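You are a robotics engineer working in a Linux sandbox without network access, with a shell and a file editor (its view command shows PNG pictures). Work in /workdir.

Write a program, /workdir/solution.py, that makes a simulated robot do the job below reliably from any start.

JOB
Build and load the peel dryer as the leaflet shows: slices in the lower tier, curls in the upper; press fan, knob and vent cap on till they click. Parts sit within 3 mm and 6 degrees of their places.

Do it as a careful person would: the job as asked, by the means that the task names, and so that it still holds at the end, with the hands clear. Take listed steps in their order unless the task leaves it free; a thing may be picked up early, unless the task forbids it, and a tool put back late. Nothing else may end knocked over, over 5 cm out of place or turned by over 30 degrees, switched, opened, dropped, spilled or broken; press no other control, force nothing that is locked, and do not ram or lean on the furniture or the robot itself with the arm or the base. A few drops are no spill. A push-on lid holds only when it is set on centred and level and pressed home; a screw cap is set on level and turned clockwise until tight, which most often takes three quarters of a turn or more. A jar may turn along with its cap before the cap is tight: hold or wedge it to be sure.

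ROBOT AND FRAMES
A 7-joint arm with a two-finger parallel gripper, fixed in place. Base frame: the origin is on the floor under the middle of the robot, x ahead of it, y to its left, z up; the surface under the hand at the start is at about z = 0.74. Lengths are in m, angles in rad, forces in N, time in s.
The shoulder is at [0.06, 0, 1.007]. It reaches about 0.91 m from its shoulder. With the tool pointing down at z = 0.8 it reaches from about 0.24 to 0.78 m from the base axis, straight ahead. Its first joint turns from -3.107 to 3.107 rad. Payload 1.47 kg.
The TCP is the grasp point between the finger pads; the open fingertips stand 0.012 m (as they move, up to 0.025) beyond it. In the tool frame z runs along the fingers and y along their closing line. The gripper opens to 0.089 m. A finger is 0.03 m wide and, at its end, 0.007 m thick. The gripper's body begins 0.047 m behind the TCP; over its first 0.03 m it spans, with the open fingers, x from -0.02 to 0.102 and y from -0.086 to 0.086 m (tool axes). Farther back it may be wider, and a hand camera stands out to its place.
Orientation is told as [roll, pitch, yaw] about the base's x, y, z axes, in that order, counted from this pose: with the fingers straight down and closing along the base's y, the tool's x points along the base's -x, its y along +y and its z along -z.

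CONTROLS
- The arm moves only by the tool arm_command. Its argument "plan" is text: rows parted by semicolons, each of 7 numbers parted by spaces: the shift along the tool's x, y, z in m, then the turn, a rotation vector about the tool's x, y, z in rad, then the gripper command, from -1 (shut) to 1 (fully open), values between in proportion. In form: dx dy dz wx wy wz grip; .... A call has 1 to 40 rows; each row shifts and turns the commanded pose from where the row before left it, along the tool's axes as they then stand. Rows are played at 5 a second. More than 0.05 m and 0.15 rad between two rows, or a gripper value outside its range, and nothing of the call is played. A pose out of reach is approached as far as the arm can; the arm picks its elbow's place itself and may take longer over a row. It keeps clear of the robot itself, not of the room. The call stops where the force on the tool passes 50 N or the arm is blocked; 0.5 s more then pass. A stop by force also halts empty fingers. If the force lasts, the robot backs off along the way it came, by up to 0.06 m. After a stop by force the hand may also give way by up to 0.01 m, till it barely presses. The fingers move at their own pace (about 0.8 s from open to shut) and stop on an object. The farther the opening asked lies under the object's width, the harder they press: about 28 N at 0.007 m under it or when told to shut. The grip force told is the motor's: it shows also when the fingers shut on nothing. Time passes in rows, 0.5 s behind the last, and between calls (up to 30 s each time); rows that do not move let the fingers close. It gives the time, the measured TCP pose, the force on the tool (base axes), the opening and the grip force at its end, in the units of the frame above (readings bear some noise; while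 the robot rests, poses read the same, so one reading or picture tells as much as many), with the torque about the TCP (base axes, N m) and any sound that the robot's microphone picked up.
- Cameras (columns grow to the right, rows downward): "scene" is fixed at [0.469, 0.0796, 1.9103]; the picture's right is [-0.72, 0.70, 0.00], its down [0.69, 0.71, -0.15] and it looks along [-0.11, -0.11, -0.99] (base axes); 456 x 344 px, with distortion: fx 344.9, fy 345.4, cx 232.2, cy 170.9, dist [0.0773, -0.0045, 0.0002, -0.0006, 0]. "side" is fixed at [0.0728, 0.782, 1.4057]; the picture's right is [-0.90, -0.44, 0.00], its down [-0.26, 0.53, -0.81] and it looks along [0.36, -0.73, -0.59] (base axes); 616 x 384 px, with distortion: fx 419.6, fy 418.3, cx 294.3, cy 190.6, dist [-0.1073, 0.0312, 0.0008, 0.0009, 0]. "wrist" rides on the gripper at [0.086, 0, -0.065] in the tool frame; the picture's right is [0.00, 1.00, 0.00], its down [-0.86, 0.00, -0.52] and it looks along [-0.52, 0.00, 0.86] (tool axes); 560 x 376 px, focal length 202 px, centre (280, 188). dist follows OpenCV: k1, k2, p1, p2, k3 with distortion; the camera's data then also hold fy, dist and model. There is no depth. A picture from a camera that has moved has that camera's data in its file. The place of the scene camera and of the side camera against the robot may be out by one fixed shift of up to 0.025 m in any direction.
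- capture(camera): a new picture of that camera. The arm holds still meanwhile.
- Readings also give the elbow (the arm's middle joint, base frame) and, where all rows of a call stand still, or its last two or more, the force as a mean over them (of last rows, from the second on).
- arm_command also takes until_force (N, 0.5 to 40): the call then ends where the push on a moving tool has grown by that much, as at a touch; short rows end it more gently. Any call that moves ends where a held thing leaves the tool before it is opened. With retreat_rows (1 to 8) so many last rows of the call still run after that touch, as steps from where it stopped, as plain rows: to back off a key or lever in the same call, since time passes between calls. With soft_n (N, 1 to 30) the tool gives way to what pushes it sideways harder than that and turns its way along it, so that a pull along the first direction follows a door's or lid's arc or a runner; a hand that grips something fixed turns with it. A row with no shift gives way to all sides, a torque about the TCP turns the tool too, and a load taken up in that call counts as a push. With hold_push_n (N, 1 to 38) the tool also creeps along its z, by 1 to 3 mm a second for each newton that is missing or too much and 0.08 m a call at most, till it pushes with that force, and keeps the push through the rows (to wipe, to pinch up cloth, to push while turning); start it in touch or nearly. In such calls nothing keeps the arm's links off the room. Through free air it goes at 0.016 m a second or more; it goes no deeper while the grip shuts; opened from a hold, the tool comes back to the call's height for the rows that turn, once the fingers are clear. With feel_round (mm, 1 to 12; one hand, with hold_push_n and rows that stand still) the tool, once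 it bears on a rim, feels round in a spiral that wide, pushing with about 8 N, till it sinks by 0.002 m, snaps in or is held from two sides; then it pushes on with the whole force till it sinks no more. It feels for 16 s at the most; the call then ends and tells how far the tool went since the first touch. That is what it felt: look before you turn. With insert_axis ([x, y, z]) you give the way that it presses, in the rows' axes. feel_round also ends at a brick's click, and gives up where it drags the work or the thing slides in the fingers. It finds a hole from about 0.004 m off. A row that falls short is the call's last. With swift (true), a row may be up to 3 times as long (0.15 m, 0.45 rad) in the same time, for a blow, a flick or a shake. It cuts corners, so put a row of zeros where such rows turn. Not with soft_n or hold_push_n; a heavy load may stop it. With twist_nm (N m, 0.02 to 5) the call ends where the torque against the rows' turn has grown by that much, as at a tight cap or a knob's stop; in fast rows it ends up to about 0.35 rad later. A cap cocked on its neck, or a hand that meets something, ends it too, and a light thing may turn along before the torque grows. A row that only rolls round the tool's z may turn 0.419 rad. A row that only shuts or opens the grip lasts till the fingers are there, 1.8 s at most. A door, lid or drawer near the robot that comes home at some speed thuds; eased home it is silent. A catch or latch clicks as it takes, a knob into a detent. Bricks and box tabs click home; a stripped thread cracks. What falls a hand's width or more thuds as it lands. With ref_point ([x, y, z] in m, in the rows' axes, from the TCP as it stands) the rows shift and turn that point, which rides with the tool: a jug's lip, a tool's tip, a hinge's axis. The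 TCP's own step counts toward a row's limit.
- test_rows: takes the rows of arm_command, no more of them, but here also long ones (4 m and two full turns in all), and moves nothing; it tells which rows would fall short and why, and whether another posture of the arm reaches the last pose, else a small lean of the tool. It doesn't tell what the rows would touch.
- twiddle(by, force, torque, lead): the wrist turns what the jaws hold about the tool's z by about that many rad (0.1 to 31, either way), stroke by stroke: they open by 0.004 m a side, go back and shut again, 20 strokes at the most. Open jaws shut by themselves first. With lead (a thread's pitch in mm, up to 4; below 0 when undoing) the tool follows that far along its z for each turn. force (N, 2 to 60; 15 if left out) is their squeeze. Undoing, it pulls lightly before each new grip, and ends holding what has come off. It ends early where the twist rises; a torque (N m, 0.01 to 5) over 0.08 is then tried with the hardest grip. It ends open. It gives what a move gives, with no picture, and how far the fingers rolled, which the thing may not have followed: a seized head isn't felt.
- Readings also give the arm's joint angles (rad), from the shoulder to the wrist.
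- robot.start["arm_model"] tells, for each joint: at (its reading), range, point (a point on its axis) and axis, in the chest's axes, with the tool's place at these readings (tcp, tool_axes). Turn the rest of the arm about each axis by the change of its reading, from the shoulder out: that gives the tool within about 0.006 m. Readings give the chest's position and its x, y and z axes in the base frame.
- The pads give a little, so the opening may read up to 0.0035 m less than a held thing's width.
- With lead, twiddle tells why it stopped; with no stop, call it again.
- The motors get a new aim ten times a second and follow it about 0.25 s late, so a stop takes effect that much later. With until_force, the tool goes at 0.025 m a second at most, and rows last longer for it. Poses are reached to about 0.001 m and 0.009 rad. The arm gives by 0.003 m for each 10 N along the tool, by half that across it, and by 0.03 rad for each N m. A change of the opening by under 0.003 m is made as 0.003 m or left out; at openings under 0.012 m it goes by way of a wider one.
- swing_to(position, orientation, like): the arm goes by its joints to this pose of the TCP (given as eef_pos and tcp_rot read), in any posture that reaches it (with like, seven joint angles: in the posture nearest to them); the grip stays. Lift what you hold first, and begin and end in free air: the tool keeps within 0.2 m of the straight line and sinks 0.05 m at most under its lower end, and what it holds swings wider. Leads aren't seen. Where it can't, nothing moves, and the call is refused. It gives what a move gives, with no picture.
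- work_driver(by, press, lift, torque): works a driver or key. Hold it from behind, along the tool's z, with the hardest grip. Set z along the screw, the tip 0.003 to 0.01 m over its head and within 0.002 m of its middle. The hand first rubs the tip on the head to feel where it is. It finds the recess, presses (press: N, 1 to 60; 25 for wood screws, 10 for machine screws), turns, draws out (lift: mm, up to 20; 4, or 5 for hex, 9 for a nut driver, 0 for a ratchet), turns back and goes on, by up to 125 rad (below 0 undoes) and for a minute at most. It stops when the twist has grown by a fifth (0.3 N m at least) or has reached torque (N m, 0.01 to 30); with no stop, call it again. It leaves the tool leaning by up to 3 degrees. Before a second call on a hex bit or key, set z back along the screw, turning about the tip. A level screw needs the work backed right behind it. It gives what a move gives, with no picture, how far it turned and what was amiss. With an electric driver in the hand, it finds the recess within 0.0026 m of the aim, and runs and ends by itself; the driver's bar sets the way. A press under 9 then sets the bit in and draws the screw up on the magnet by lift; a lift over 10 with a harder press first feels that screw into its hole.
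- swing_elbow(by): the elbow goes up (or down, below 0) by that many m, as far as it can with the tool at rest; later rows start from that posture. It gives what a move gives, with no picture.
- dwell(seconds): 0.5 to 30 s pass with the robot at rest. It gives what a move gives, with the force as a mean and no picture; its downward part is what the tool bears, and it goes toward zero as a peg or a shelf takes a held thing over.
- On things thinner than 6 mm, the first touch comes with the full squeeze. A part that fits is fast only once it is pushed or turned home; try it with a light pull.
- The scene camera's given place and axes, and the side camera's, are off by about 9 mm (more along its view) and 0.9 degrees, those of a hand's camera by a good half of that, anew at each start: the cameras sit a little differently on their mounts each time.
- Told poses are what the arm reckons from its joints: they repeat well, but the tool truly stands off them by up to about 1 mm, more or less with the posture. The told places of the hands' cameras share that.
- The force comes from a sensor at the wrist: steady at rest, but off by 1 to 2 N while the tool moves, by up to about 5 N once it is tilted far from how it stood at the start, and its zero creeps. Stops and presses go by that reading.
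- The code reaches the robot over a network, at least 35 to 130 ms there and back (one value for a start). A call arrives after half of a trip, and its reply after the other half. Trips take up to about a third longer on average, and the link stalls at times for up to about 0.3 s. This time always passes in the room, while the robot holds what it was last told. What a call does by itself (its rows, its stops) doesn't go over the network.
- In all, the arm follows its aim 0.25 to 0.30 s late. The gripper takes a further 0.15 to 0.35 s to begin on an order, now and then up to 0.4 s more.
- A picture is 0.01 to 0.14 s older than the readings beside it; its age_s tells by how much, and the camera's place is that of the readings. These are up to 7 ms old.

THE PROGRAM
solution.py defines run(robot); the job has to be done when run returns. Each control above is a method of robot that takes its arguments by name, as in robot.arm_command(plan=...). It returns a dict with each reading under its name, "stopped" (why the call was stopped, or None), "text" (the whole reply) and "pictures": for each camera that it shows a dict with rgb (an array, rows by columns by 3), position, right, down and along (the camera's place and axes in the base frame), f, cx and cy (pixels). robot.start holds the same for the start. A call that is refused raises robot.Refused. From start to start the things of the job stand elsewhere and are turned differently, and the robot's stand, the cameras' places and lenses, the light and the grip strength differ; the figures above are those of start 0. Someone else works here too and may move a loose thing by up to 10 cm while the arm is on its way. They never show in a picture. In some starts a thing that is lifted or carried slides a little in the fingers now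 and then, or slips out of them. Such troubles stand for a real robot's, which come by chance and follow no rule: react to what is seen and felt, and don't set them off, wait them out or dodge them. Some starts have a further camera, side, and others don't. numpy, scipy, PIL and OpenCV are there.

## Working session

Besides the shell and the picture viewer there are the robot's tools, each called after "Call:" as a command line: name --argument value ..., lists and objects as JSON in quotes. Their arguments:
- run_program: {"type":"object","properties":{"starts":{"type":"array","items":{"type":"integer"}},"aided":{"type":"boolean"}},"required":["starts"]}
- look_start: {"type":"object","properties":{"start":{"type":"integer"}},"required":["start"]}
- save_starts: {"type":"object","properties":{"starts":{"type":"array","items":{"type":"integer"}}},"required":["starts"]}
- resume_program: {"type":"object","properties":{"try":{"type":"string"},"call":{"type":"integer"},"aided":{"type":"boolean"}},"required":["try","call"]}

Start 0 reads:
time: 0.0
eef_pos: [0.3819, -0.36, 1.0241]
tcp_rot: [0.0, 0.0, 0.0]
force: [0.0, 0.0, 0.0]
torque: [0.0, 0.0, 0.0]
opening: 0.089
grasp_force: 0.0
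joint angles: [-0.806, 0.016, -0.035, 1.859, 0.0, 1.267, 2.3]
elbow: [0.098, -0.042, 1.2988]
chest position: [0.0001, -0.0001, 1.0068]
chest axes: [[1.0, 0.0, 0.0], [0.0, 1.0, 0.0], [0.0, 0.0, 1.0]]
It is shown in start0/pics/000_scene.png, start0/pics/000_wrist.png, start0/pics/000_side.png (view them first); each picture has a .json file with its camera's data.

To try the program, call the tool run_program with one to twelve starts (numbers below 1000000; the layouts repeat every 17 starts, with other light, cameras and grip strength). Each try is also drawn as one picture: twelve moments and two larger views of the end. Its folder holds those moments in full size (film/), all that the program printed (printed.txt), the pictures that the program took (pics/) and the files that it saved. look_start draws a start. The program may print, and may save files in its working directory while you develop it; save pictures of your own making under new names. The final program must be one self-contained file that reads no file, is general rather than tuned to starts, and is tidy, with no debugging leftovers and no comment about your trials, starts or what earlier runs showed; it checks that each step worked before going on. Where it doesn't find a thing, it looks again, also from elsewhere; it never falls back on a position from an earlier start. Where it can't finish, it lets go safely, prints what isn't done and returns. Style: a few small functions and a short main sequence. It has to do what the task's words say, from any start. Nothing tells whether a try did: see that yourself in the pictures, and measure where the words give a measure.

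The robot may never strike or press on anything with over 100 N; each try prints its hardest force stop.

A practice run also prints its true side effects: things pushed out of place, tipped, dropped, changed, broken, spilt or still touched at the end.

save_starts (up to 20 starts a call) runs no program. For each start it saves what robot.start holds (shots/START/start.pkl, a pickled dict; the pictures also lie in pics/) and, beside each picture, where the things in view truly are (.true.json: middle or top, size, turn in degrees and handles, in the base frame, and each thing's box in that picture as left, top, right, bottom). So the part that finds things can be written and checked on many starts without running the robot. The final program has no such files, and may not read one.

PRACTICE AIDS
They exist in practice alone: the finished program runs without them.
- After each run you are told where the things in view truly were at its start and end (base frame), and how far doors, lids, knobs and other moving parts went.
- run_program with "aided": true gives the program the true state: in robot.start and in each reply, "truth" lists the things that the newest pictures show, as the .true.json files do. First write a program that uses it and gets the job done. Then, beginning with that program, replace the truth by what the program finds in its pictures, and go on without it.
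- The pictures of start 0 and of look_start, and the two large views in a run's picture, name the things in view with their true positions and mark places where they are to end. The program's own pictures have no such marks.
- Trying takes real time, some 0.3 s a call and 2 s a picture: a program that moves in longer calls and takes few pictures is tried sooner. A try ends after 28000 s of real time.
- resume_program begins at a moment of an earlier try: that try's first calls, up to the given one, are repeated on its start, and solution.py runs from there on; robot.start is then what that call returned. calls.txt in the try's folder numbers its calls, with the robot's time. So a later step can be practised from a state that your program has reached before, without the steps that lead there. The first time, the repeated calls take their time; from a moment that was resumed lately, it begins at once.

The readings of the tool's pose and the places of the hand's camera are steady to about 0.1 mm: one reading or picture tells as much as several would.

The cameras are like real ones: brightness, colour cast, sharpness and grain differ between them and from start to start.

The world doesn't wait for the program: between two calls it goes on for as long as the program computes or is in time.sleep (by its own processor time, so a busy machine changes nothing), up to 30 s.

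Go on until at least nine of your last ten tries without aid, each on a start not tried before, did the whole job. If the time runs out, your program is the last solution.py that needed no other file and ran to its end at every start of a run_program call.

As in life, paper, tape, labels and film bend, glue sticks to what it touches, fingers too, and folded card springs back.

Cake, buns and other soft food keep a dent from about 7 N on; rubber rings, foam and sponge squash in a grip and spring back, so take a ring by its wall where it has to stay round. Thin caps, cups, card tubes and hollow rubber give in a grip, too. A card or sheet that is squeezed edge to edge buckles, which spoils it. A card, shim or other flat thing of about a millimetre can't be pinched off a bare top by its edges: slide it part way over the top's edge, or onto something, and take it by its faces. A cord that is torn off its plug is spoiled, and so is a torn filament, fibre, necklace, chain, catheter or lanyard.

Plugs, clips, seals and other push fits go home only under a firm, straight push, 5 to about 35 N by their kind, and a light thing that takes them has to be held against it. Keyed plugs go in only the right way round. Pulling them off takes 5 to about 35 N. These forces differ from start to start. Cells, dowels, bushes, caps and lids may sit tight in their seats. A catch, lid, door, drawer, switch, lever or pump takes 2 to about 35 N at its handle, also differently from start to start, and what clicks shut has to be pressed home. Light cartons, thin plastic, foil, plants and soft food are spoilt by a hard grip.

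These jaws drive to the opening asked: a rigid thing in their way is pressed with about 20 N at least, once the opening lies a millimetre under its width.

```bash
cd /workdir; ls -laR . | head -50; cat start0/pics/*.json; nproc; free -g; python3 -V; pip list 2>/dev/null
```

```text
.:
total 16
drwxr-xr-x  4 agent agent 4096 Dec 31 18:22 .
drwxr-xr-x 22 root  root  4096 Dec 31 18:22 ..
drwxr-xr-x  2 agent agent 4096 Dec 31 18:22 pics
drwxr-xr-x  3 agent agent 4096 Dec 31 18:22 start0

./pics:
total 8
drwxr-xr-x 2 agent agent 4096 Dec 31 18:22 .
drwxr-xr-x 4 agent agent 4096 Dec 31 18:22 ..

./start0:
total 12
drwxr-xr-x 3 agent agent 4096 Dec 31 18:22 .
drwxr-xr-x 4 agent agent 4096 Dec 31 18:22 ..
drwxr-xr-x 2 agent agent 4096 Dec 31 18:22 pics

./start0/pics:
total 916
drwxr-xr-x 2 agent agent   4096 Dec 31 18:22 .
drwxr-xr-x 3 agent agent   4096 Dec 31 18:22 ..
-rw-r--r-- 1 agent agent    275 Jan  1  1970 000_scene.json
-rw-r--r-- 1 agent agent 270211 Jan  1  1970 000_scene.png
-rw-r--r-- 1 agent agent    276 Jan  1  1970 000_side.json
-rw-r--r-- 1 agent agent 368492 Jan  1  1970 000_side.png
-rw-r--r-- 1 agent agent    196 Jan  1  1970 000_wrist.json
-rw-r--r-- 1 agent agent 276278 Jan  1  1970 000_wrist.png
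{"position": [0.469, 0.0796, 1.9103], "right": [-0.7182, 0.6958, 0.0], "down": [0.6875, 0.7095, -0.1547], "along": [-0.1077, -0.1111, -0.988], "f": 344.9, "cx": 232.2, "cy": 170.9, "fy": 345.4, "dist": [0.0773, -0.0045, 0.0002, -0.0006, 0], "model": "radial", "age_s": 0.035}{"position": [0.0728, 0.782, 1.4057], "right": [-0.8971, -0.4419, 0.0], "down": [-0.2592, 0.5263, -0.8098], "along": [0.3578, -0.7265, -0.5867], "f": 419.6, "cx": 294.3, "cy": 190.6, "fy": 418.3, "dist": [-0.1073, 0.0312, 0.0008, 0.0009, 0], "model": "radial", "age_s": 0.052}{"position": [0.2961, -0.3609, 1.0884], "right": [-0.0009, 1.0, -0.0009], "down": [0.857, 0.0013, 0.5154], "along": [0.5154, -0.0003, -0.857], "f": 201.8, "cx": 280.0, "cy": 188.0, "age_s": 0.035}2
               total        used        free      shared  buff/cache   available
Mem:               3           0           3           0           0           3
Swap:              0           0           0
Python 3.13.15
```

View /workdir/start0/pics/000_scene.png

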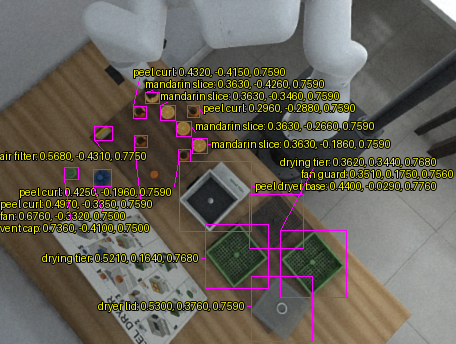

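View /workdir/start0/pics/000_wrist.png

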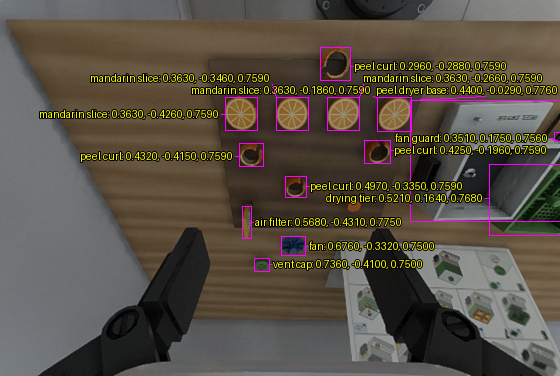

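View /workdir/start0/pics/000_side.png

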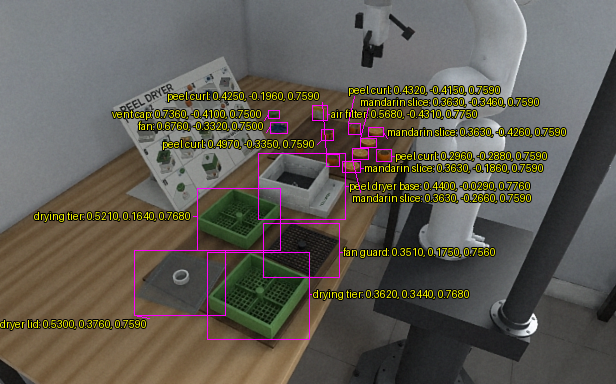

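Call:
save_starts --starts '[0,1,2,3,4,5,6,7,8,9,10,11,12,13,14,15,16]'

```text
shots/0: start.pkl, pics/000_scene.true.json, pics/000_wrist.true.json, pics/000_side.true.json
shots/1: start.pkl, pics/000_scene.true.json, pics/000_wrist.true.json, pics/000_side.true.json
shots/2: start.pkl, pics/000_scene.true.json, pics/000_wrist.true.json, pics/000_side.true.json
shots/3: start.pkl, pics/000_scene.true.json, pics/000_wrist.true.json, pics/000_side.true.json
shots/4: start.pkl, pics/000_scene.true.json, pics/000_wrist.true.json, pics/000_side.true.json
shots/5: start.pkl, pics/000_scene.true.json, pics/000_wrist.true.json, pics/000_side.true.json
shots/6: start.pkl, pics/000_scene.true.json, pics/000_wrist.true.json, pics/000_side.true.json
shots/7: start.pkl, pics/000_scene.true.json, pics/000_wrist.true.json, pics/000_side.true.json
shots/8: start.pkl, pics/000_scene.true.json, pics/000_wrist.true.json, pics/000_side.true.json
shots/9: start.pkl, pics/000_scene.true.json, pics/000_wrist.true.json, pics/000_side.true.json
shots/10: start.pkl, pics/000_scene.true.json, pics/000_wrist.true.json, pics/000_side.true.json
shots/11: start.pkl, pics/000_scene.true.json, pics/000_wrist.true.json, pics/000_side.true.json
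shots/12: start.pkl, pics/000_scene.true.json, pics/000_wrist.true.json, pics/000_side.true.json
shots/13: start.pkl, pics/000_scene.true.json, pics/000_wrist.true.json, pics/000_side.true.json
shots/14: start.pkl, pics/000_scene.true.json, pics/000_wrist.true.json, pics/000_side.true.json
shots/15: start.pkl, pics/000_scene.true.json, pics/000_wrist.true.json, pics/000_side.true.json
shots/16: start.pkl, pics/000_scene.true.json, pics/000_wrist.true.json, pics/000_side.true.json
```

```bash
cd /workdir; ls -R shots/0; cat shots/0/pics/000_scene.true.json; echo; cat shots/0/pics/000_wrist.true.json; python3 -c "
import pickle
d=pickle.load(open('shots/0/start.pkl','rb'))
for k,v in d.items():
    if k=='pictures':
        for c,p in v.items(): print(c,{a:(b if a!='rgb' else b.shape) for a,b in p.items()})
    else: print(k,v)
"; python3 -c "import cv2,scipy,numpy,PIL; print(cv2.__version__,scipy.__version__,numpy.__version__,PIL.__version__)"; python3 -c "import matplotlib"; python3 -c "import mujoco"; which gcc g++
```

```text
shots/0:
pics
start.pkl

shots/0/pics:
000_scene.json
000_scene.png
000_scene.true.json
000_side.json
000_side.png
000_side.true.json
000_wrist.json
000_wrist.png
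000_wrist.true.json
{"time_s": 0.0, "things": [{"name": "peel dryer base", "centre": [0.44, -0.029, 0.776], "size": [0.156, 0.188, 0.072], "yaw": -88.0, "tilt": 0, "foot_top_z": [0.74, 0.812], "box": [179, 161, 251, 231]}, {"name": "air filter", "centre": [0.568, -0.431, 0.775], "size": [0.008, 0.05, 0.054], "yaw": -90.0, "tilt": 0, "foot_top_z": [0.748, 0.802], "box": [94, 126, 112, 140]}, {"name": "fan guard", "centre": [0.351, 0.175, 0.756], "size": [0.126, 0.126, 0.016], "yaw": -94.0, "tilt": 0, "foot_top_z": [0.748, 0.764], "box": [249, 194, 303, 248]}, {"name": "drying tier", "centre": [0.362, 0.344, 0.768], "size": [0.14, 0.14, 0.04], "yaw": -94.0, "tilt": 0, "foot_top_z": [0.748, 0.788], "box": [280, 230, 346, 297]}, {"name": "mandarin slice", "centre": [0.363, -0.186, 0.759], "size": [0.05, 0.05, 0.008], "yaw": -90.0, "tilt": 0, "foot_top_z": [0.755, 0.763], "box": [192, 138, 207, 153]}, {"name": "mandarin slice", "centre": [0.363, -0.266, 0.759], "size": [0.05, 0.05, 0.008], "yaw": -90.0, "tilt": 0, "foot_top_z": [0.755, 0.763], "box": [176, 121, 191, 136]}, {"name": "mandarin slice", "centre": [0.363, -0.346, 0.759], "size": [0.05, 0.05, 0.008], "yaw": -90.0, "tilt": 0, "foot_top_z": [0.755, 0.763], "box": [160, 105, 175, 120]}, {"name": "mandarin slice", "centre": [0.363, -0.426, 0.759], "size": [0.05, 0.05, 0.008], "yaw": -90.0, "tilt": 0, "foot_top_z": [0.755, 0.763], "box": [145, 92, 159, 103]}, {"name": "drying tier", "centre": [0.521, 0.164, 0.768], "size": [0.14, 0.14, 0.04], "yaw": -94.0, "tilt": 0, "foot_top_z": [0.748, 0.788], "box": [205, 224, 268, 288]}, {"name": "peel curl", "centre": [0.425, -0.196, 0.759], "size": [0.039, 0.04, 0.021], "yaw": -1.0, "tilt": 0, "foot_top_z": [0.748, 0.769], "box": [178, 149, 190, 161]}, {"name": "peel curl", "centre":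 [0.296, -0.288, 0.759], "size": [0.039, 0.04, 0.021], "yaw": 116.0, "tilt": 0, "foot_top_z": [0.748, 0.769], "box": [187, 105, 199, 117]}, {"name": "peel curl", "centre": [0.497, -0.335, 0.759], "size": [0.039, 0.04, 0.021], "yaw": -44.0, "tilt": 0, "foot_top_z": [0.748, 0.769], "box": [134, 135, 147, 147]}, {"name": "peel curl", "centre": [0.432, -0.415, 0.759], "size": [0.039, 0.04, 0.021], "yaw": -52.0, "tilt": 0, "foot_top_z": [0.748, 0.769], "box": [133, 106, 146, 118]}, {"name": "dryer lid", "centre": [0.53, 0.376, 0.759], "size": [0.14, 0.14, 0.022], "yaw": 8.0, "tilt": 0, "foot_top_z": [0.748, 0.77], "box": [251, 276, 312, 341]}, {"name": "fan", "centre": [0.676, -0.332, 0.75], "size": [0.058, 0.058, 0.021], "yaw": 19.0, "tilt": 0, "foot_top_z": [0.74, 0.761], "box": [93, 169, 111, 186]}, {"name": "vent cap", "centre": [0.736, -0.41, 0.75], "size": [0.038, 0.038, 0.02], "yaw": 69.0, "tilt": 0, "foot_top_z": [0.74, 0.76], "box": [64, 167, 78, 179]}]}
{"time_s": 0.0, "things": [{"name": "peel dryer base", "centre": [0.44, -0.029, 0.776], "size": [0.156, 0.188, 0.072], "yaw": -88.0, "tilt": 0, "foot_top_z": [0.74, 0.812], "box": [410, 100, 560, 221]}, {"name": "air filter", "centre": [0.568, -0.431, 0.775], "size": [0.008, 0.05, 0.054], "yaw": -90.0, "tilt": 0, "foot_top_z": [0.748, 0.802], "box": [242, 206, 251, 238]}, {"name": "fan guard", "centre": [0.351, 0.175, 0.756], "size": [0.126, 0.126, 0.016], "yaw": -94.0, "tilt": 0, "foot_top_z": [0.748, 0.764], "box": [554, 132, 560, 141]}, {"name": "drying tier", "centre": [0.362, 0.344, 0.768], "size": [0.14, 0.14, 0.04], "yaw": -94.0, "tilt": 0, "foot_top_z": [0.748, 0.788]}, {"name": "mandarin slice", "centre": [0.363, -0.186, 0.759], "size": [0.05, 0.05, 0.008], "yaw": -90.0, "tilt": 0, "foot_top_z": [0.755, 0.763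], "box": [377, 97, 411, 131]}, {"name": "mandarin slice", "centre": [0.363, -0.266, 0.759], "size": [0.05, 0.05, 0.008], "yaw": -90.0, "tilt": 0, "foot_top_z": [0.755, 0.763], "box": [327, 97, 359, 130]}, {"name": "mandarin slice", "centre": [0.363, -0.346, 0.759], "size": [0.05, 0.05, 0.008], "yaw": -90.0, "tilt": 0, "foot_top_z": [0.755, 0.763], "box": [276, 97, 308, 130]}, {"name": "mandarin slice", "centre": [0.363, -0.426, 0.759], "size": [0.05, 0.05, 0.008], "yaw": -90.0, "tilt": 0, "foot_top_z": [0.755, 0.763], "box": [225, 97, 257, 130]}, {"name": "drying tier", "centre": [0.521, 0.164, 0.768], "size": [0.14, 0.14, 0.04], "yaw": -94.0, "tilt": 0, "foot_top_z": [0.748, 0.788], "box": [489, 164, 560, 235]}, {"name": "peel curl", "centre": [0.425, -0.196, 0.759], "size": [0.039, 0.04, 0.021], "yaw": -1.0, "tilt": 0, "foot_top_z": [0.748, 0.769], "box": [364, 140, 390, 163]}, {"name": "peel curl", "centre": [0.296, -0.288, 0.759], "size": [0.039, 0.04, 0.021], "yaw": 116.0, "tilt": 0, "foot_top_z": [0.748, 0.769], "box": [320, 47, 350, 80]}, {"name": "peel curl", "centre": [0.497, -0.335, 0.759], "size": [0.039, 0.04, 0.021], "yaw": -44.0, "tilt": 0, "foot_top_z": [0.748, 0.769], "box": [285, 176, 306, 197]}, {"name": "peel curl", "centre": [0.432, -0.415, 0.759], "size": [0.039, 0.04, 0.021], "yaw": -52.0, "tilt": 0, "foot_top_z": [0.748, 0.769], "box": [239, 143, 263, 166]}, {"name": "dryer lid", "centre": [0.53, 0.376, 0.759], "size": [0.14, 0.14, 0.022], "yaw": 8.0, "tilt": 0, "foot_top_z": [0.748, 0.77]}, {"name": "fan", "centre": [0.676, -0.332, 0.75], "size": [0.058, 0.058, 0.021], "yaw": 19.0, "tilt": 0, "foot_top_z": [0.74, 0.761], "box": [281, 236, 305, 255]}, {"name": "vent cap", "centre": [0.736, -0.41, 0.75], "size": [0.038, 0.038, 0.02], "yaw": 69.0, "tilt":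 0, "foot_top_z": [0.74, 0.76], "box": [254, 258, 269, 271]}]}stopped None
text time: 0.0
eef_pos: [0.3819, -0.36, 1.0241]
tcp_rot: [0.0, 0.0, 0.0]
force: [0.0, 0.0, 0.0]
torque: [0.0, 0.0, 0.0]
opening: 0.089
grasp_force: 0.0
joint angles: [-0.806, 0.016, -0.035, 1.859, 0.0, 1.267, 2.3]
elbow: [0.098, -0.042, 1.2988]
chest position: [0.0001, -0.0001, 1.0068]
chest axes: [[1.0, 0.0, 0.0], [0.0, 1.0, 0.0], [0.0, 0.0, 1.0]]
time 0.0
eef_pos [0.3819, -0.36, 1.0241]
tcp_rot [0.0, 0.0, 0.0]
force [0.0, 0.0, 0.0]
torque [0.0, 0.0, 0.0]
opening 0.089
grasp_force 0.0
joint angles [-0.806, 0.016, -0.035, 1.859, 0.0, 1.267, 2.3]
elbow [0.098, -0.042, 1.2988]
chest position [0.0001, -0.0001, 1.0068]
chest axes [[1.0, 0.0, 0.0], [0.0, 1.0, 0.0], [0.0, 0.0, 1.0]]
scene {'position': array([0.469 , 0.0796, 1.9103]), 'right': array([-0.7182,  0.6958,  0.    ]), 'down': array([ 0.6875,  0.7095, -0.1547]), 'along': array([-0.1077, -0.1111, -0.988 ]), 'f': 344.9, 'cx': 232.2, 'cy': 170.9, 'fy': 345.4, 'dist': array([ 0.0773, -0.0045,  0.0002, -0.0006,  0.    ]), 'model': 'radial', 'age_s': 0.035, 'rgb': (344, 456, 3)}
wrist {'position': array([ 0.2961, -0.3609,  1.0884]), 'right': array([-9.e-04,  1.e+00, -9.e-04]), 'down': array([0.857 , 0.0013, 0.5154]), 'along': array([ 5.154e-01, -3.000e-04, -8.570e-01]), 'f': 201.8, 'cx': 280.0, 'cy': 188.0, 'age_s': 0.035, 'rgb': (376, 560, 3)}
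side {'position': array([0.0728, 0.782 , 1.4057]), 'right': array([-0.8971, -0.4419,  0.    ]), 'down': array([-0.2592,  0.5263, -0.8098]), 'along': array([ 0.3578, -0.7265, -0.5867]), 'f': 419.6, 'cx': 294.3, 'cy': 190.6, 'fy': 418.3, 'dist': array([-0.1073,  0.0312,  0.0008,  0.0009,  0.    ]), 'model': 'radial', 'age_s': 0.052, 'rgb': (384, 616, 3)}
arm_model {'at': [-0.80687, 0.01518, -0.03438, 1.85895, 0.00035, 1.26711, 2.30017], 'range': [[-3.05433, 3.05433], [-2.02458, 2.05949], [-3.05433, 3.05433], [-0.05236, 3.15905], [-3.05433, 3.05433], [-1.65806, 3.10669], [-3.05433, 3.05433]], 'point': [[0.06, 0.0, 0.0], [0.06, 0.0, 0.0], [0.0631, -0.0032, 0.293], [0.0981, -0.0424, 0.2922], [0.3313, -0.3033, 0.2638], [0.3313, -0.3033, 0.2638], [0.382, -0.36, 0.1668]], 'axis': [[0.0, 0.0, 1.0], [0.7221, 0.6918, 0.0], [0.0106, -0.011, 0.9999], [0.7455, 0.6665, -0.0005], [0.6359, -0.7116, -0.2989], [0.7456, 0.6664, -0.0001], [0.0001, -0.0003, -1.0]], 'slides': [False, False, False, False, False, False, False], 'tcp': [0.382, -0.36, 0.017], 'tool_axes': [[-1.0, 0.0001, -0.0001], [0.0001, 1.0, -0.0003], [0.0001, -0.0003, -1.0]]}
4.12.0 1.16.1 2.3.5 12.3.0Traceback (most recent call last):
  File "<string>", line 1, in <module>
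    import matplotlib
ModuleNotFoundError: No module named 'matplotlib'
which: no gcc in (/usr/local/sbin:/usr/local/bin:/usr/sbin:/usr/bin:/sbin:/bin)
which: no g++ in (/usr/local/sbin:/usr/local/bin:/usr/sbin:/usr/bin:/sbin:/bin)
```

```bash
cd /workdir; mkdir -p v; cat > montage.py <<'E'
import sys,cv2,numpy as np
def montage(files,cols,scale=1,out='v/m.png',labels=None):
    ims=[cv2.imread(f) if isinstance(f,str) else f for f in files]
    h=max(i.shape[0] for i in ims);w=max(i.shape[1] for i in ims)
    rows=(len(ims)+cols-1)//cols
    M=np.zeros((int(h*scale)*rows,int(w*scale)*cols,3),np.uint8)
    for k,i in enumerate(ims):
        i=cv2.resize(i,(int(i.shape[1]*scale),int(i.shape[0]*scale)),interpolation=cv2.INTER_CUBIC if scale>1 else cv2.INTER_AREA)
        if labels: cv2.putText(i,str(labels[k]),(4,14),0,0.5,(0,255,255),1)
        r,c=divmod(k,cols)
        M[r*int(h*scale):r*int(h*scale)+i.shape[0],c*int(w*scale):c*int(w*scale)+i.shape[1]]=i
    cv2.imwrite(out,M)
if __name__=='__main__':
    montage(sys.argv[4:],int(sys.argv[2]),float(sys.argv[3]),sys.argv[1],[f[-22:] for f in sys.argv[4:]])
E
python3 montage.py v/a.png 4 1 $(for i in 0 1 2 3 4 5 6 7 8 9 10 11 12 13 14 15; do echo shots/$i/pics/000_scene.png; done)
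python3 - <<'E'
import json,pickle
for s in range(17):
    d=pickle.load(open(f'shots/{s}/start.pkl','rb'))
    print('---',s,d['eef_pos'],d['tcp_rot'],d['chest position'],{c:(p['rgb'].shape[:2],p['f'],list(p['position'].round(2))) for c,p in d['pictures'].items()}.__repr__().replace('np.float64',''))
    T=json.load(open(f'shots/{s}/pics/000_scene.true.json'))['things']
    print('; '.join(f"{t['name'].split()[-1]} {t['centre'][0]:.2f},{t['centre'][1]:.2f},{t['foot_top_z'][0]:.3f} {t['yaw']:.0f}" for t in T))
E
```

```text
--- 0 [0.3819, -0.36, 1.0241] [0.0, 0.0, 0.0] [0.0001, -0.0001, 1.0068] {'scene': ((344, 456), 344.9, [(0.47), (0.08), (1.91)]), 'wrist': ((376, 560), 201.8, [(0.3), (-0.36), (1.09)]), 'side': ((384, 616), 419.6, [(0.07), (0.78), (1.41)])}
base 0.44,-0.03,0.740 -88; filter 0.57,-0.43,0.748 -90; guard 0.35,0.17,0.748 -94; tier 0.36,0.34,0.748 -94; slice 0.36,-0.19,0.755 -90; slice 0.36,-0.27,0.755 -90; slice 0.36,-0.35,0.755 -90; slice 0.36,-0.43,0.755 -90; tier 0.52,0.16,0.748 -94; curl 0.42,-0.20,0.748 -1; curl 0.30,-0.29,0.748 116; curl 0.50,-0.34,0.748 -44; curl 0.43,-0.41,0.748 -52; lid 0.53,0.38,0.748 8; fan 0.68,-0.33,0.740 19; cap 0.74,-0.41,0.740 69
--- 1 [0.384, 0.0036, 1.1031] [0.002, -0.002, -0.002] [-0.0001, 0.0, 1.007] {'scene': ((344, 456), 341.5, [(-0.04), (0.33), (1.81)]), 'wrist': ((376, 560), 201.8, [(0.3), (0.0), (1.17)]), 'side': ((384, 616), 488.4, [(-0.62), (0.53), (1.8)])}
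base 0.40,0.35,0.740 -45; filter 0.74,0.13,0.748 -45; guard 0.17,0.37,0.748 144; tier 0.04,0.51,0.748 49; slice 0.42,0.16,0.755 -45; slice 0.48,0.10,0.755 -45; slice 0.54,0.05,0.755 -45; slice 0.59,-0.01,0.755 -45; tier 0.31,0.52,0.748 -45; curl 0.40,0.07,0.738 -35; curl 0.57,-0.08,0.736 37; curl 0.50,0.19,0.748 94; curl 0.55,0.15,0.748 -36; lid 0.16,0.68,0.748 -51; fan 0.57,0.33,0.748 -56; cap 0.71,0.18,0.748 -103
--- 2 [0.4055, -0.3476, 1.0474] [0.0, 0.0, 0.0] [-0.0, 0.0001, 1.007] {'scene': ((344, 456), 347.9, [(0.26), (-0.03), (1.84)]), 'wrist': ((376, 560), 201.8, [(0.32), (-0.35), (1.11)]), 'side': ((384, 616), 365.2, [(-0.04), (0.62), (1.48)])}
base 0.53,0.01,0.740 -92; filter 0.62,-0.38,0.748 -90; guard 0.37,0.20,0.748 -10; tier 0.39,0.44,0.748 25; slice 0.41,-0.14,0.755 -90; slice 0.41,-0.22,0.755 -90; slice 0.41,-0.30,0.755 -90; slice 0.41,-0.38,0.755 -90; tier 0.59,0.21,0.748 -90; curl 0.55,-0.21,0.748 -79; curl 0.35,-0.33,0.748 -85; curl 0.49,-0.28,0.748 70; curl 0.49,-0.36,0.748 -163; lid 0.64,0.39,0.748 77; fan 0.56,-0.14,0.748 7; cap 0.78,-0.28,0.740 97
--- 3 [0.3734, 0.1017, 1.104] [0.0, 0.0, 0.0] [0.0, 0.0002, 1.007] {'scene': ((344, 456), 314.3, [(0.45), (0.07), (1.87)]), 'wrist': ((376, 560), 201.8, [(0.29), (0.1), (1.17)]), 'side': ((384, 616), 488.4, [(-0.07), (0.8), (1.84)])}
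base 0.42,0.02,0.740 -89; filter 0.57,-0.38,0.748 -90; guard 0.37,0.20,0.748 -91; tier 0.33,0.40,0.748 -91; slice 0.36,-0.14,0.755 -90; slice 0.36,-0.22,0.755 -90; slice 0.36,-0.30,0.755 -90; slice 0.36,-0.38,0.755 -90; tier 0.54,0.19,0.748 -91; curl 0.30,-0.25,0.748 -32; curl 0.47,-0.22,0.748 -20; curl 0.48,-0.28,0.748 -97; curl 0.48,-0.39,0.748 74; lid 0.61,0.37,0.748 84; fan 0.70,-0.29,0.740 -149; cap 0.55,-0.27,0.748 -170
--- 4 [0.3716, 0.1416, 1.1036] [0.0, 0.0, 0.0] [-0.0001, -0.0001, 1.0069] {'scene': ((344, 456), 318.6, [(0.39), (0.43), (1.85)]), 'wrist': ((376, 560), 201.8, [(0.28), (0.14), (1.17)]), 'side': ((384, 616), 449.5, [(-0.49), (0.74), (1.77)])}
base 0.39,0.28,0.740 128; filter 0.77,0.09,0.748 -45; guard 0.22,0.37,0.748 -45; tier 0.06,0.54,0.748 -139; slice 0.46,0.12,0.755 -45; slice 0.51,0.07,0.755 -45; slice 0.57,0.01,0.755 -45; slice 0.62,-0.05,0.755 -45; tier 0.34,0.49,0.748 -45; curl 0.56,0.11,0.748 61; curl 0.62,0.15,0.748 57; curl 0.50,-0.01,0.748 -115; curl 0.70,-0.02,0.748 29; lid 0.24,0.61,0.748 -127; fan 0.63,0.26,0.748 70; cap 0.69,0.21,0.748 61
--- 5 [0.4919, 0.0221, 1.0285] [0.0, 0.0, 0.0] [-0.0003, -0.0, 1.0069] {'scene': ((344, 456), 298.8, [(-0.0), (0.28), (1.84)]), 'wrist': ((376, 560), 201.8, [(0.4), (0.02), (1.09)]), 'side': ((384, 616), 418.1, [(-0.43), (0.67), (1.4)])}
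base 0.37,0.33,0.740 -44; filter 0.74,0.13,0.748 -45; guard 0.17,0.37,0.748 -148; tier 0.07,0.51,0.748 -44; slice 0.42,0.16,0.755 -45; slice 0.48,0.10,0.755 -45; slice 0.54,0.05,0.755 -45; slice 0.59,-0.01,0.755 -45; tier 0.31,0.52,0.748 -44; curl 0.39,0.07,0.738 24; curl 0.53,0.17,0.748 82; curl 0.60,0.09,0.748 128; curl 0.69,0.08,0.748 -168; lid 0.23,0.69,0.748 155; fan 0.82,0.29,0.740 -123; cap 0.72,0.28,0.740 -117
--- 6 [0.4714, 0.2502, 0.9964] [0.0, -0.002, 0.0] [-0.0, 0.0, 1.0068] {'scene': ((344, 456), 458.8, [(0.0), (0.11), (2.13)]), 'wrist': ((376, 560), 201.8, [(0.38), (0.25), (1.06)]), 'side': ((384, 616), 443.5, [(-0.0), (-0.43), (1.64)])}
base 0.48,-0.04,0.740 -90; filter 0.56,-0.43,0.748 -89; guard 0.37,0.15,0.748 80; tier 0.35,0.33,0.748 -87; slice 0.35,-0.18,0.755 -89; slice 0.35,-0.27,0.755 -89; slice 0.35,-0.34,0.755 -89; slice 0.35,-0.42,0.755 -89; tier 0.53,0.17,0.748 -87; curl 0.42,-0.17,0.748 -58; curl 0.47,-0.28,0.748 159; curl 0.47,-0.35,0.748 -104; curl 0.47,-0.46,0.748 115; lid 0.51,0.37,0.748 173; fan 0.67,-0.35,0.740 -110; cap 0.55,-0.18,0.748 21
--- 7 [0.4151, 0.2047, 1.0426] [0.0, 0.0, 0.0] [0.0001, 0.0001, 1.0071] {'scene': ((344, 456), 275.1, [(0.47), (0.23), (1.87)]), 'wrist': ((376, 560), 201.8, [(0.33), (0.2), (1.11)]), 'side': ((384, 616), 405.2, [(-0.3), (0.65), (1.58)])}
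base 0.43,0.37,0.740 -40; filter 0.75,0.12,0.748 -42; guard 0.17,0.37,0.748 130; tier 0.07,0.57,0.748 159; slice 0.43,0.14,0.755 -42; slice 0.49,0.08,0.755 -42; slice 0.55,0.03,0.755 -42; slice 0.61,-0.03,0.755 -42; tier 0.30,0.52,0.748 -46; curl 0.52,0.24,0.748 -77; curl 0.59,0.10,0.748 7; curl 0.56,-0.08,0.748 66; curl 0.38,0.10,0.748 -54; lid 0.22,0.73,0.739 108; fan 0.57,0.29,0.748 -42; cap 0.71,0.29,0.740 103
--- 8 [0.4436, 0.1201, 1.0003] [0.0, -0.002, 0.002] [0.0001, -0.0, 1.0069] {'scene': ((344, 456), 374.7, [(0.4), (0.14), (1.84)]), 'wrist': ((376, 560), 201.8, [(0.36), (0.12), (1.06)]), 'side': ((384, 616), 488.4, [(-0.43), (0.63), (1.8)])}
base 0.53,0.34,0.740 -36; filter 0.88,0.13,0.748 -45; guard 0.28,0.45,0.748 -35; tier 0.17,0.58,0.748 -44; slice 0.56,0.16,0.755 -45; slice 0.62,0.10,0.755 -45; slice 0.68,0.05,0.755 -45; slice 0.73,-0.01,0.755 -45; tier 0.45,0.52,0.748 -45; curl 0.64,0.23,0.748 -45; curl 0.67,0.16,0.748 -54; curl 0.64,-0.01,0.748 37; curl 0.73,0.19,0.748 -81; lid 0.31,0.67,0.748 127; fan 0.70,0.29,0.748 168; cap 0.80,0.25,0.748 -4
--- 9 [0.4733, -0.1759, 1.0973] [0.0, 0.0, 0.0] [0.0001, -0.0, 1.007] {'scene': ((344, 456), 341.3, [(0.41), (0.19), (1.86)]), 'wrist': ((376, 560), 201.8, [(0.39), (-0.18), (1.16)]), 'side': ((384, 616), 364.1, [(0.1), (0.89), (1.39)])}
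base 0.53,0.06,0.740 -90; filter 0.57,-0.33,0.748 -89; guard 0.37,0.26,0.748 -90; tier 0.35,0.48,0.748 -45; slice 0.36,-0.08,0.755 -89; slice 0.36,-0.16,0.755 -89; slice 0.36,-0.24,0.755 -89; slice 0.36,-0.32,0.755 -89; tier 0.52,0.25,0.748 -90; curl 0.29,-0.08,0.738 -97; curl 0.47,-0.12,0.748 3; curl 0.47,-0.18,0.748 -144; curl 0.30,-0.18,0.748 -5; lid 0.58,0.45,0.748 136; fan 0.60,-0.10,0.748 2; cap 0.59,-0.17,0.748 4
--- 10 [0.3692, 0.1288, 1.0617] [-0.002, 0.002, -0.002] [-0.0001, -0.0001, 1.0072] {'scene': ((344, 456), 458.8, [(0.08), (-0.27), (2.17)]), 'wrist': ((376, 560), 201.8, [(0.28), (0.13), (1.13)]), 'side': ((384, 616), 399.3, [(0.08), (-0.6), (1.6)])}
base 0.49,-0.04,0.740 -89; filter 0.57,-0.43,0.748 -90; guard 0.33,0.14,0.748 85; tier 0.37,0.36,0.748 107; slice 0.36,-0.19,0.755 -90; slice 0.36,-0.27,0.755 -90; slice 0.36,-0.35,0.755 -90; slice 0.36,-0.43,0.755 -90; tier 0.54,0.15,0.748 -90; curl 0.44,-0.42,0.748 9; curl 0.49,-0.24,0.748 33; curl 0.47,-0.34,0.748 50; curl 0.28,-0.25,0.736 -51; lid 0.55,0.33,0.748 5; fan 0.73,-0.34,0.740 178; cap 0.59,-0.25,0.748 -93
--- 11 [0.2136, -0.3365, 1.0668] [0.0, 0.0, 0.0] [-0.0, 0.0, 1.0068] {'scene': ((344, 456), 355.7, [(0.11), (0.1), (1.88)]), 'wrist': ((376, 560), 201.8, [(0.13), (-0.34), (1.13)]), 'side': ((384, 616), 406.9, [(0.05), (0.76), (1.48)])}
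base 0.43,-0.03,0.740 -88; filter 0.52,-0.43,0.748 -90; guard 0.32,0.17,0.748 -88; tier 0.32,0.34,0.748 -88; slice 0.31,-0.19,0.755 -90; slice 0.31,-0.27,0.755 -90; slice 0.31,-0.35,0.755 -90; slice 0.31,-0.43,0.755 -90; tier 0.49,0.18,0.748 -88; curl 0.42,-0.15,0.748 -139; curl 0.23,-0.25,0.737 21; curl 0.42,-0.35,0.748 50; curl 0.44,-0.42,0.748 -158; lid 0.52,0.37,0.748 150; fan 0.53,-0.20,0.748 -9; cap 0.68,-0.29,0.740 178
--- 12 [0.4386, -0.0188, 1.0936] [0.0, -0.004, 0.002] [0.0003, -0.0001, 1.0069] {'scene': ((344, 456), 406.4, [(0.08), (-0.41), (2.17)]), 'wrist': ((376, 560), 201.8, [(0.35), (-0.02), (1.16)]), 'side': ((384, 616), 488.4, [(-0.1), (0.73), (1.86)])}
base 0.47,-0.09,0.740 -89; filter 0.57,-0.48,0.748 -90; guard 0.36,0.09,0.748 -87; tier 0.34,0.26,0.748 27; slice 0.36,-0.24,0.755 -90; slice 0.36,-0.32,0.755 -90; slice 0.36,-0.40,0.755 -90; slice 0.36,-0.48,0.755 -90; tier 0.53,0.09,0.748 -87; curl 0.28,-0.47,0.738 14; curl 0.29,-0.35,0.748 39; curl 0.47,-0.40,0.748 50; curl 0.46,-0.47,0.748 -3; lid 0.54,0.28,0.748 171; fan 0.54,-0.24,0.748 -107; cap 0.69,-0.36,0.740 172
--- 13 [0.3007, 0.3707, 1.0412] [0.0, 0.0, 0.0] [0.0001, 0.0, 1.0068] {'scene': ((344, 456), 458.8, [(0.34), (-0.11), (2.12)]), 'wrist': ((376, 560), 201.8, [(0.21), (0.37), (1.11)]), 'side': ((384, 616), 370.9, [(0.61), (-0.25), (1.61)])}
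base 0.47,0.35,0.740 -45; filter 0.81,0.13,0.748 -45; guard 0.26,0.40,0.748 -41; tier 0.13,0.51,0.748 -41; slice 0.49,0.16,0.755 -45; slice 0.55,0.10,0.755 -45; slice 0.61,0.05,0.755 -45; slice 0.66,-0.01,0.755 -45; tier 0.37,0.53,0.748 -41; curl 0.56,0.21,0.748 -117; curl 0.62,0.18,0.748 25; curl 0.49,0.05,0.736 -103; curl 0.75,0.05,0.748 76; lid 0.23,0.68,0.748 74; fan 0.64,0.31,0.748 -45; cap 0.69,0.21,0.748 14
--- 14 [0.463, 0.0196, 0.9993] [-0.002, 0.0, 0.002] [-0.0001, -0.0001, 1.007] {'scene': ((344, 456), 288.2, [(0.08), (0.31), (1.88)]), 'wrist': ((376, 560), 201.8, [(0.38), (0.02), (1.06)]), 'side': ((384, 616), 334.0, [(-0.0), (0.93), (1.68)])}
base 0.39,0.42,0.740 -49; filter 0.74,0.20,0.748 -45; guard 0.19,0.47,0.748 -45; tier 0.05,0.64,0.748 84; slice 0.42,0.23,0.755 -45; slice 0.48,0.17,0.755 -45; slice 0.54,0.12,0.755 -45; slice 0.59,0.06,0.755 -45; tier 0.31,0.59,0.748 -45; curl 0.48,0.30,0.748 -160; curl 0.53,0.23,0.748 47; curl 0.58,0.19,0.748 154; curl 0.56,-0.02,0.738 -56; lid 0.20,0.78,0.739 -128; fan 0.70,0.24,0.748 -131; cap 0.61,0.26,0.748 -78
--- 15 [0.4586, -0.0637, 1.0524] [0.0, 0.0, 0.002] [0.0, 0.0001, 1.007] {'scene': ((344, 456), 374.6, [(0.63), (-0.01), (1.86)]), 'wrist': ((376, 560), 201.8, [(0.37), (-0.06), (1.12)]), 'side': ((384, 616), 432.9, [(0.14), (-0.56), (1.69)])}
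base 0.51,-0.09,0.740 -91; filter 0.56,-0.49,0.748 -91; guard 0.34,0.11,0.748 -121; tier 0.40,0.34,0.748 -153; slice 0.36,-0.24,0.755 -91; slice 0.36,-0.32,0.755 -91; slice 0.36,-0.40,0.755 -91; slice 0.35,-0.48,0.755 -91; tier 0.54,0.12,0.748 -90; curl 0.49,-0.29,0.748 36; curl 0.29,-0.42,0.748 -115; curl 0.28,-0.33,0.737 89; curl 0.29,-0.23,0.748 174; lid 0.60,0.29,0.748 -19; fan 0.57,-0.25,0.748 -91; cap 0.72,-0.39,0.740 -121
--- 16 [0.4209, -0.3288, 1.0467] [0.0, 0.0, 0.002] [-0.0001, 0.0002, 1.0072] {'scene': ((344, 456), 394.1, [(0.69), (0.02), (1.84)]), 'wrist': ((376, 560), 201.8, [(0.33), (-0.33), (1.11)]), 'side': ((384, 616), 423.8, [(0.01), (0.43), (1.62)])}
base 0.47,-0.08,0.740 -95; filter 0.57,-0.48,0.748 -90; guard 0.35,0.14,0.748 92; tier 0.38,0.30,0.748 -96; slice 0.36,-0.24,0.755 -90; slice 0.36,-0.32,0.755 -90; slice 0.36,-0.40,0.755 -90; slice 0.36,-0.48,0.755 -90; tier 0.54,0.10,0.748 -90; curl 0.44,-0.38,0.748 180; curl 0.50,-0.30,0.748 -134; curl 0.29,-0.20,0.737 133; curl 0.45,-0.49,0.748 75; lid 0.60,0.30,0.739 -170; fan 0.59,-0.31,0.748 -76; cap 0.73,-0.45,0.740 175
```

View /workdir/v/a.png

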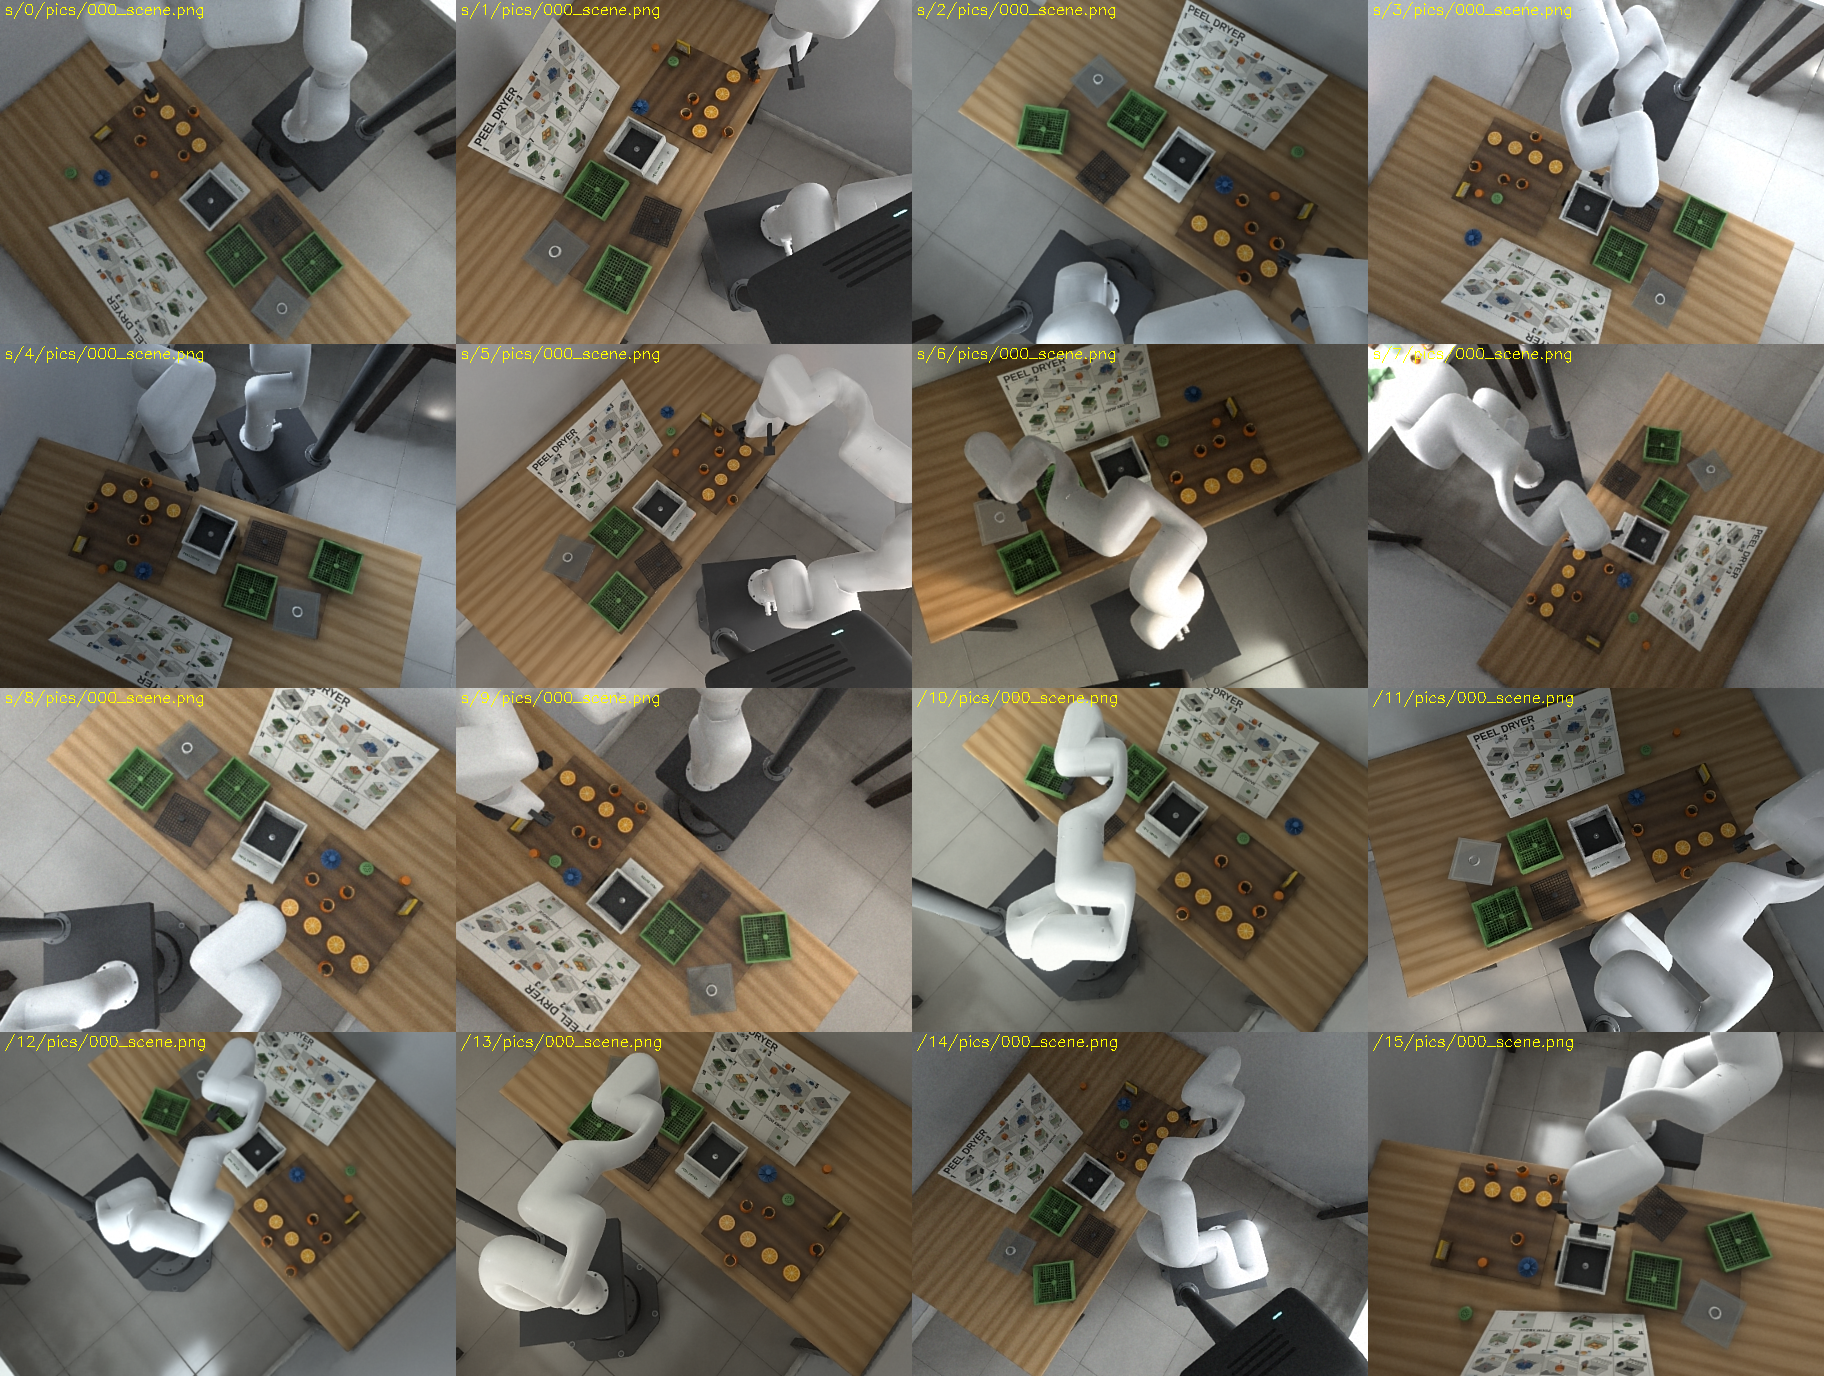

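```bash
cd /workdir; python3 montage.py v/a.png 1 2.5 shots/0/pics/000_side.png;  python3 montage.py v/b.png 1 2.5 shots/0/pics/000_wrist.png; python3 montage.py v/c.png 1 3 shots/0/pics/000_scene.png
```

```text
(no output)
```

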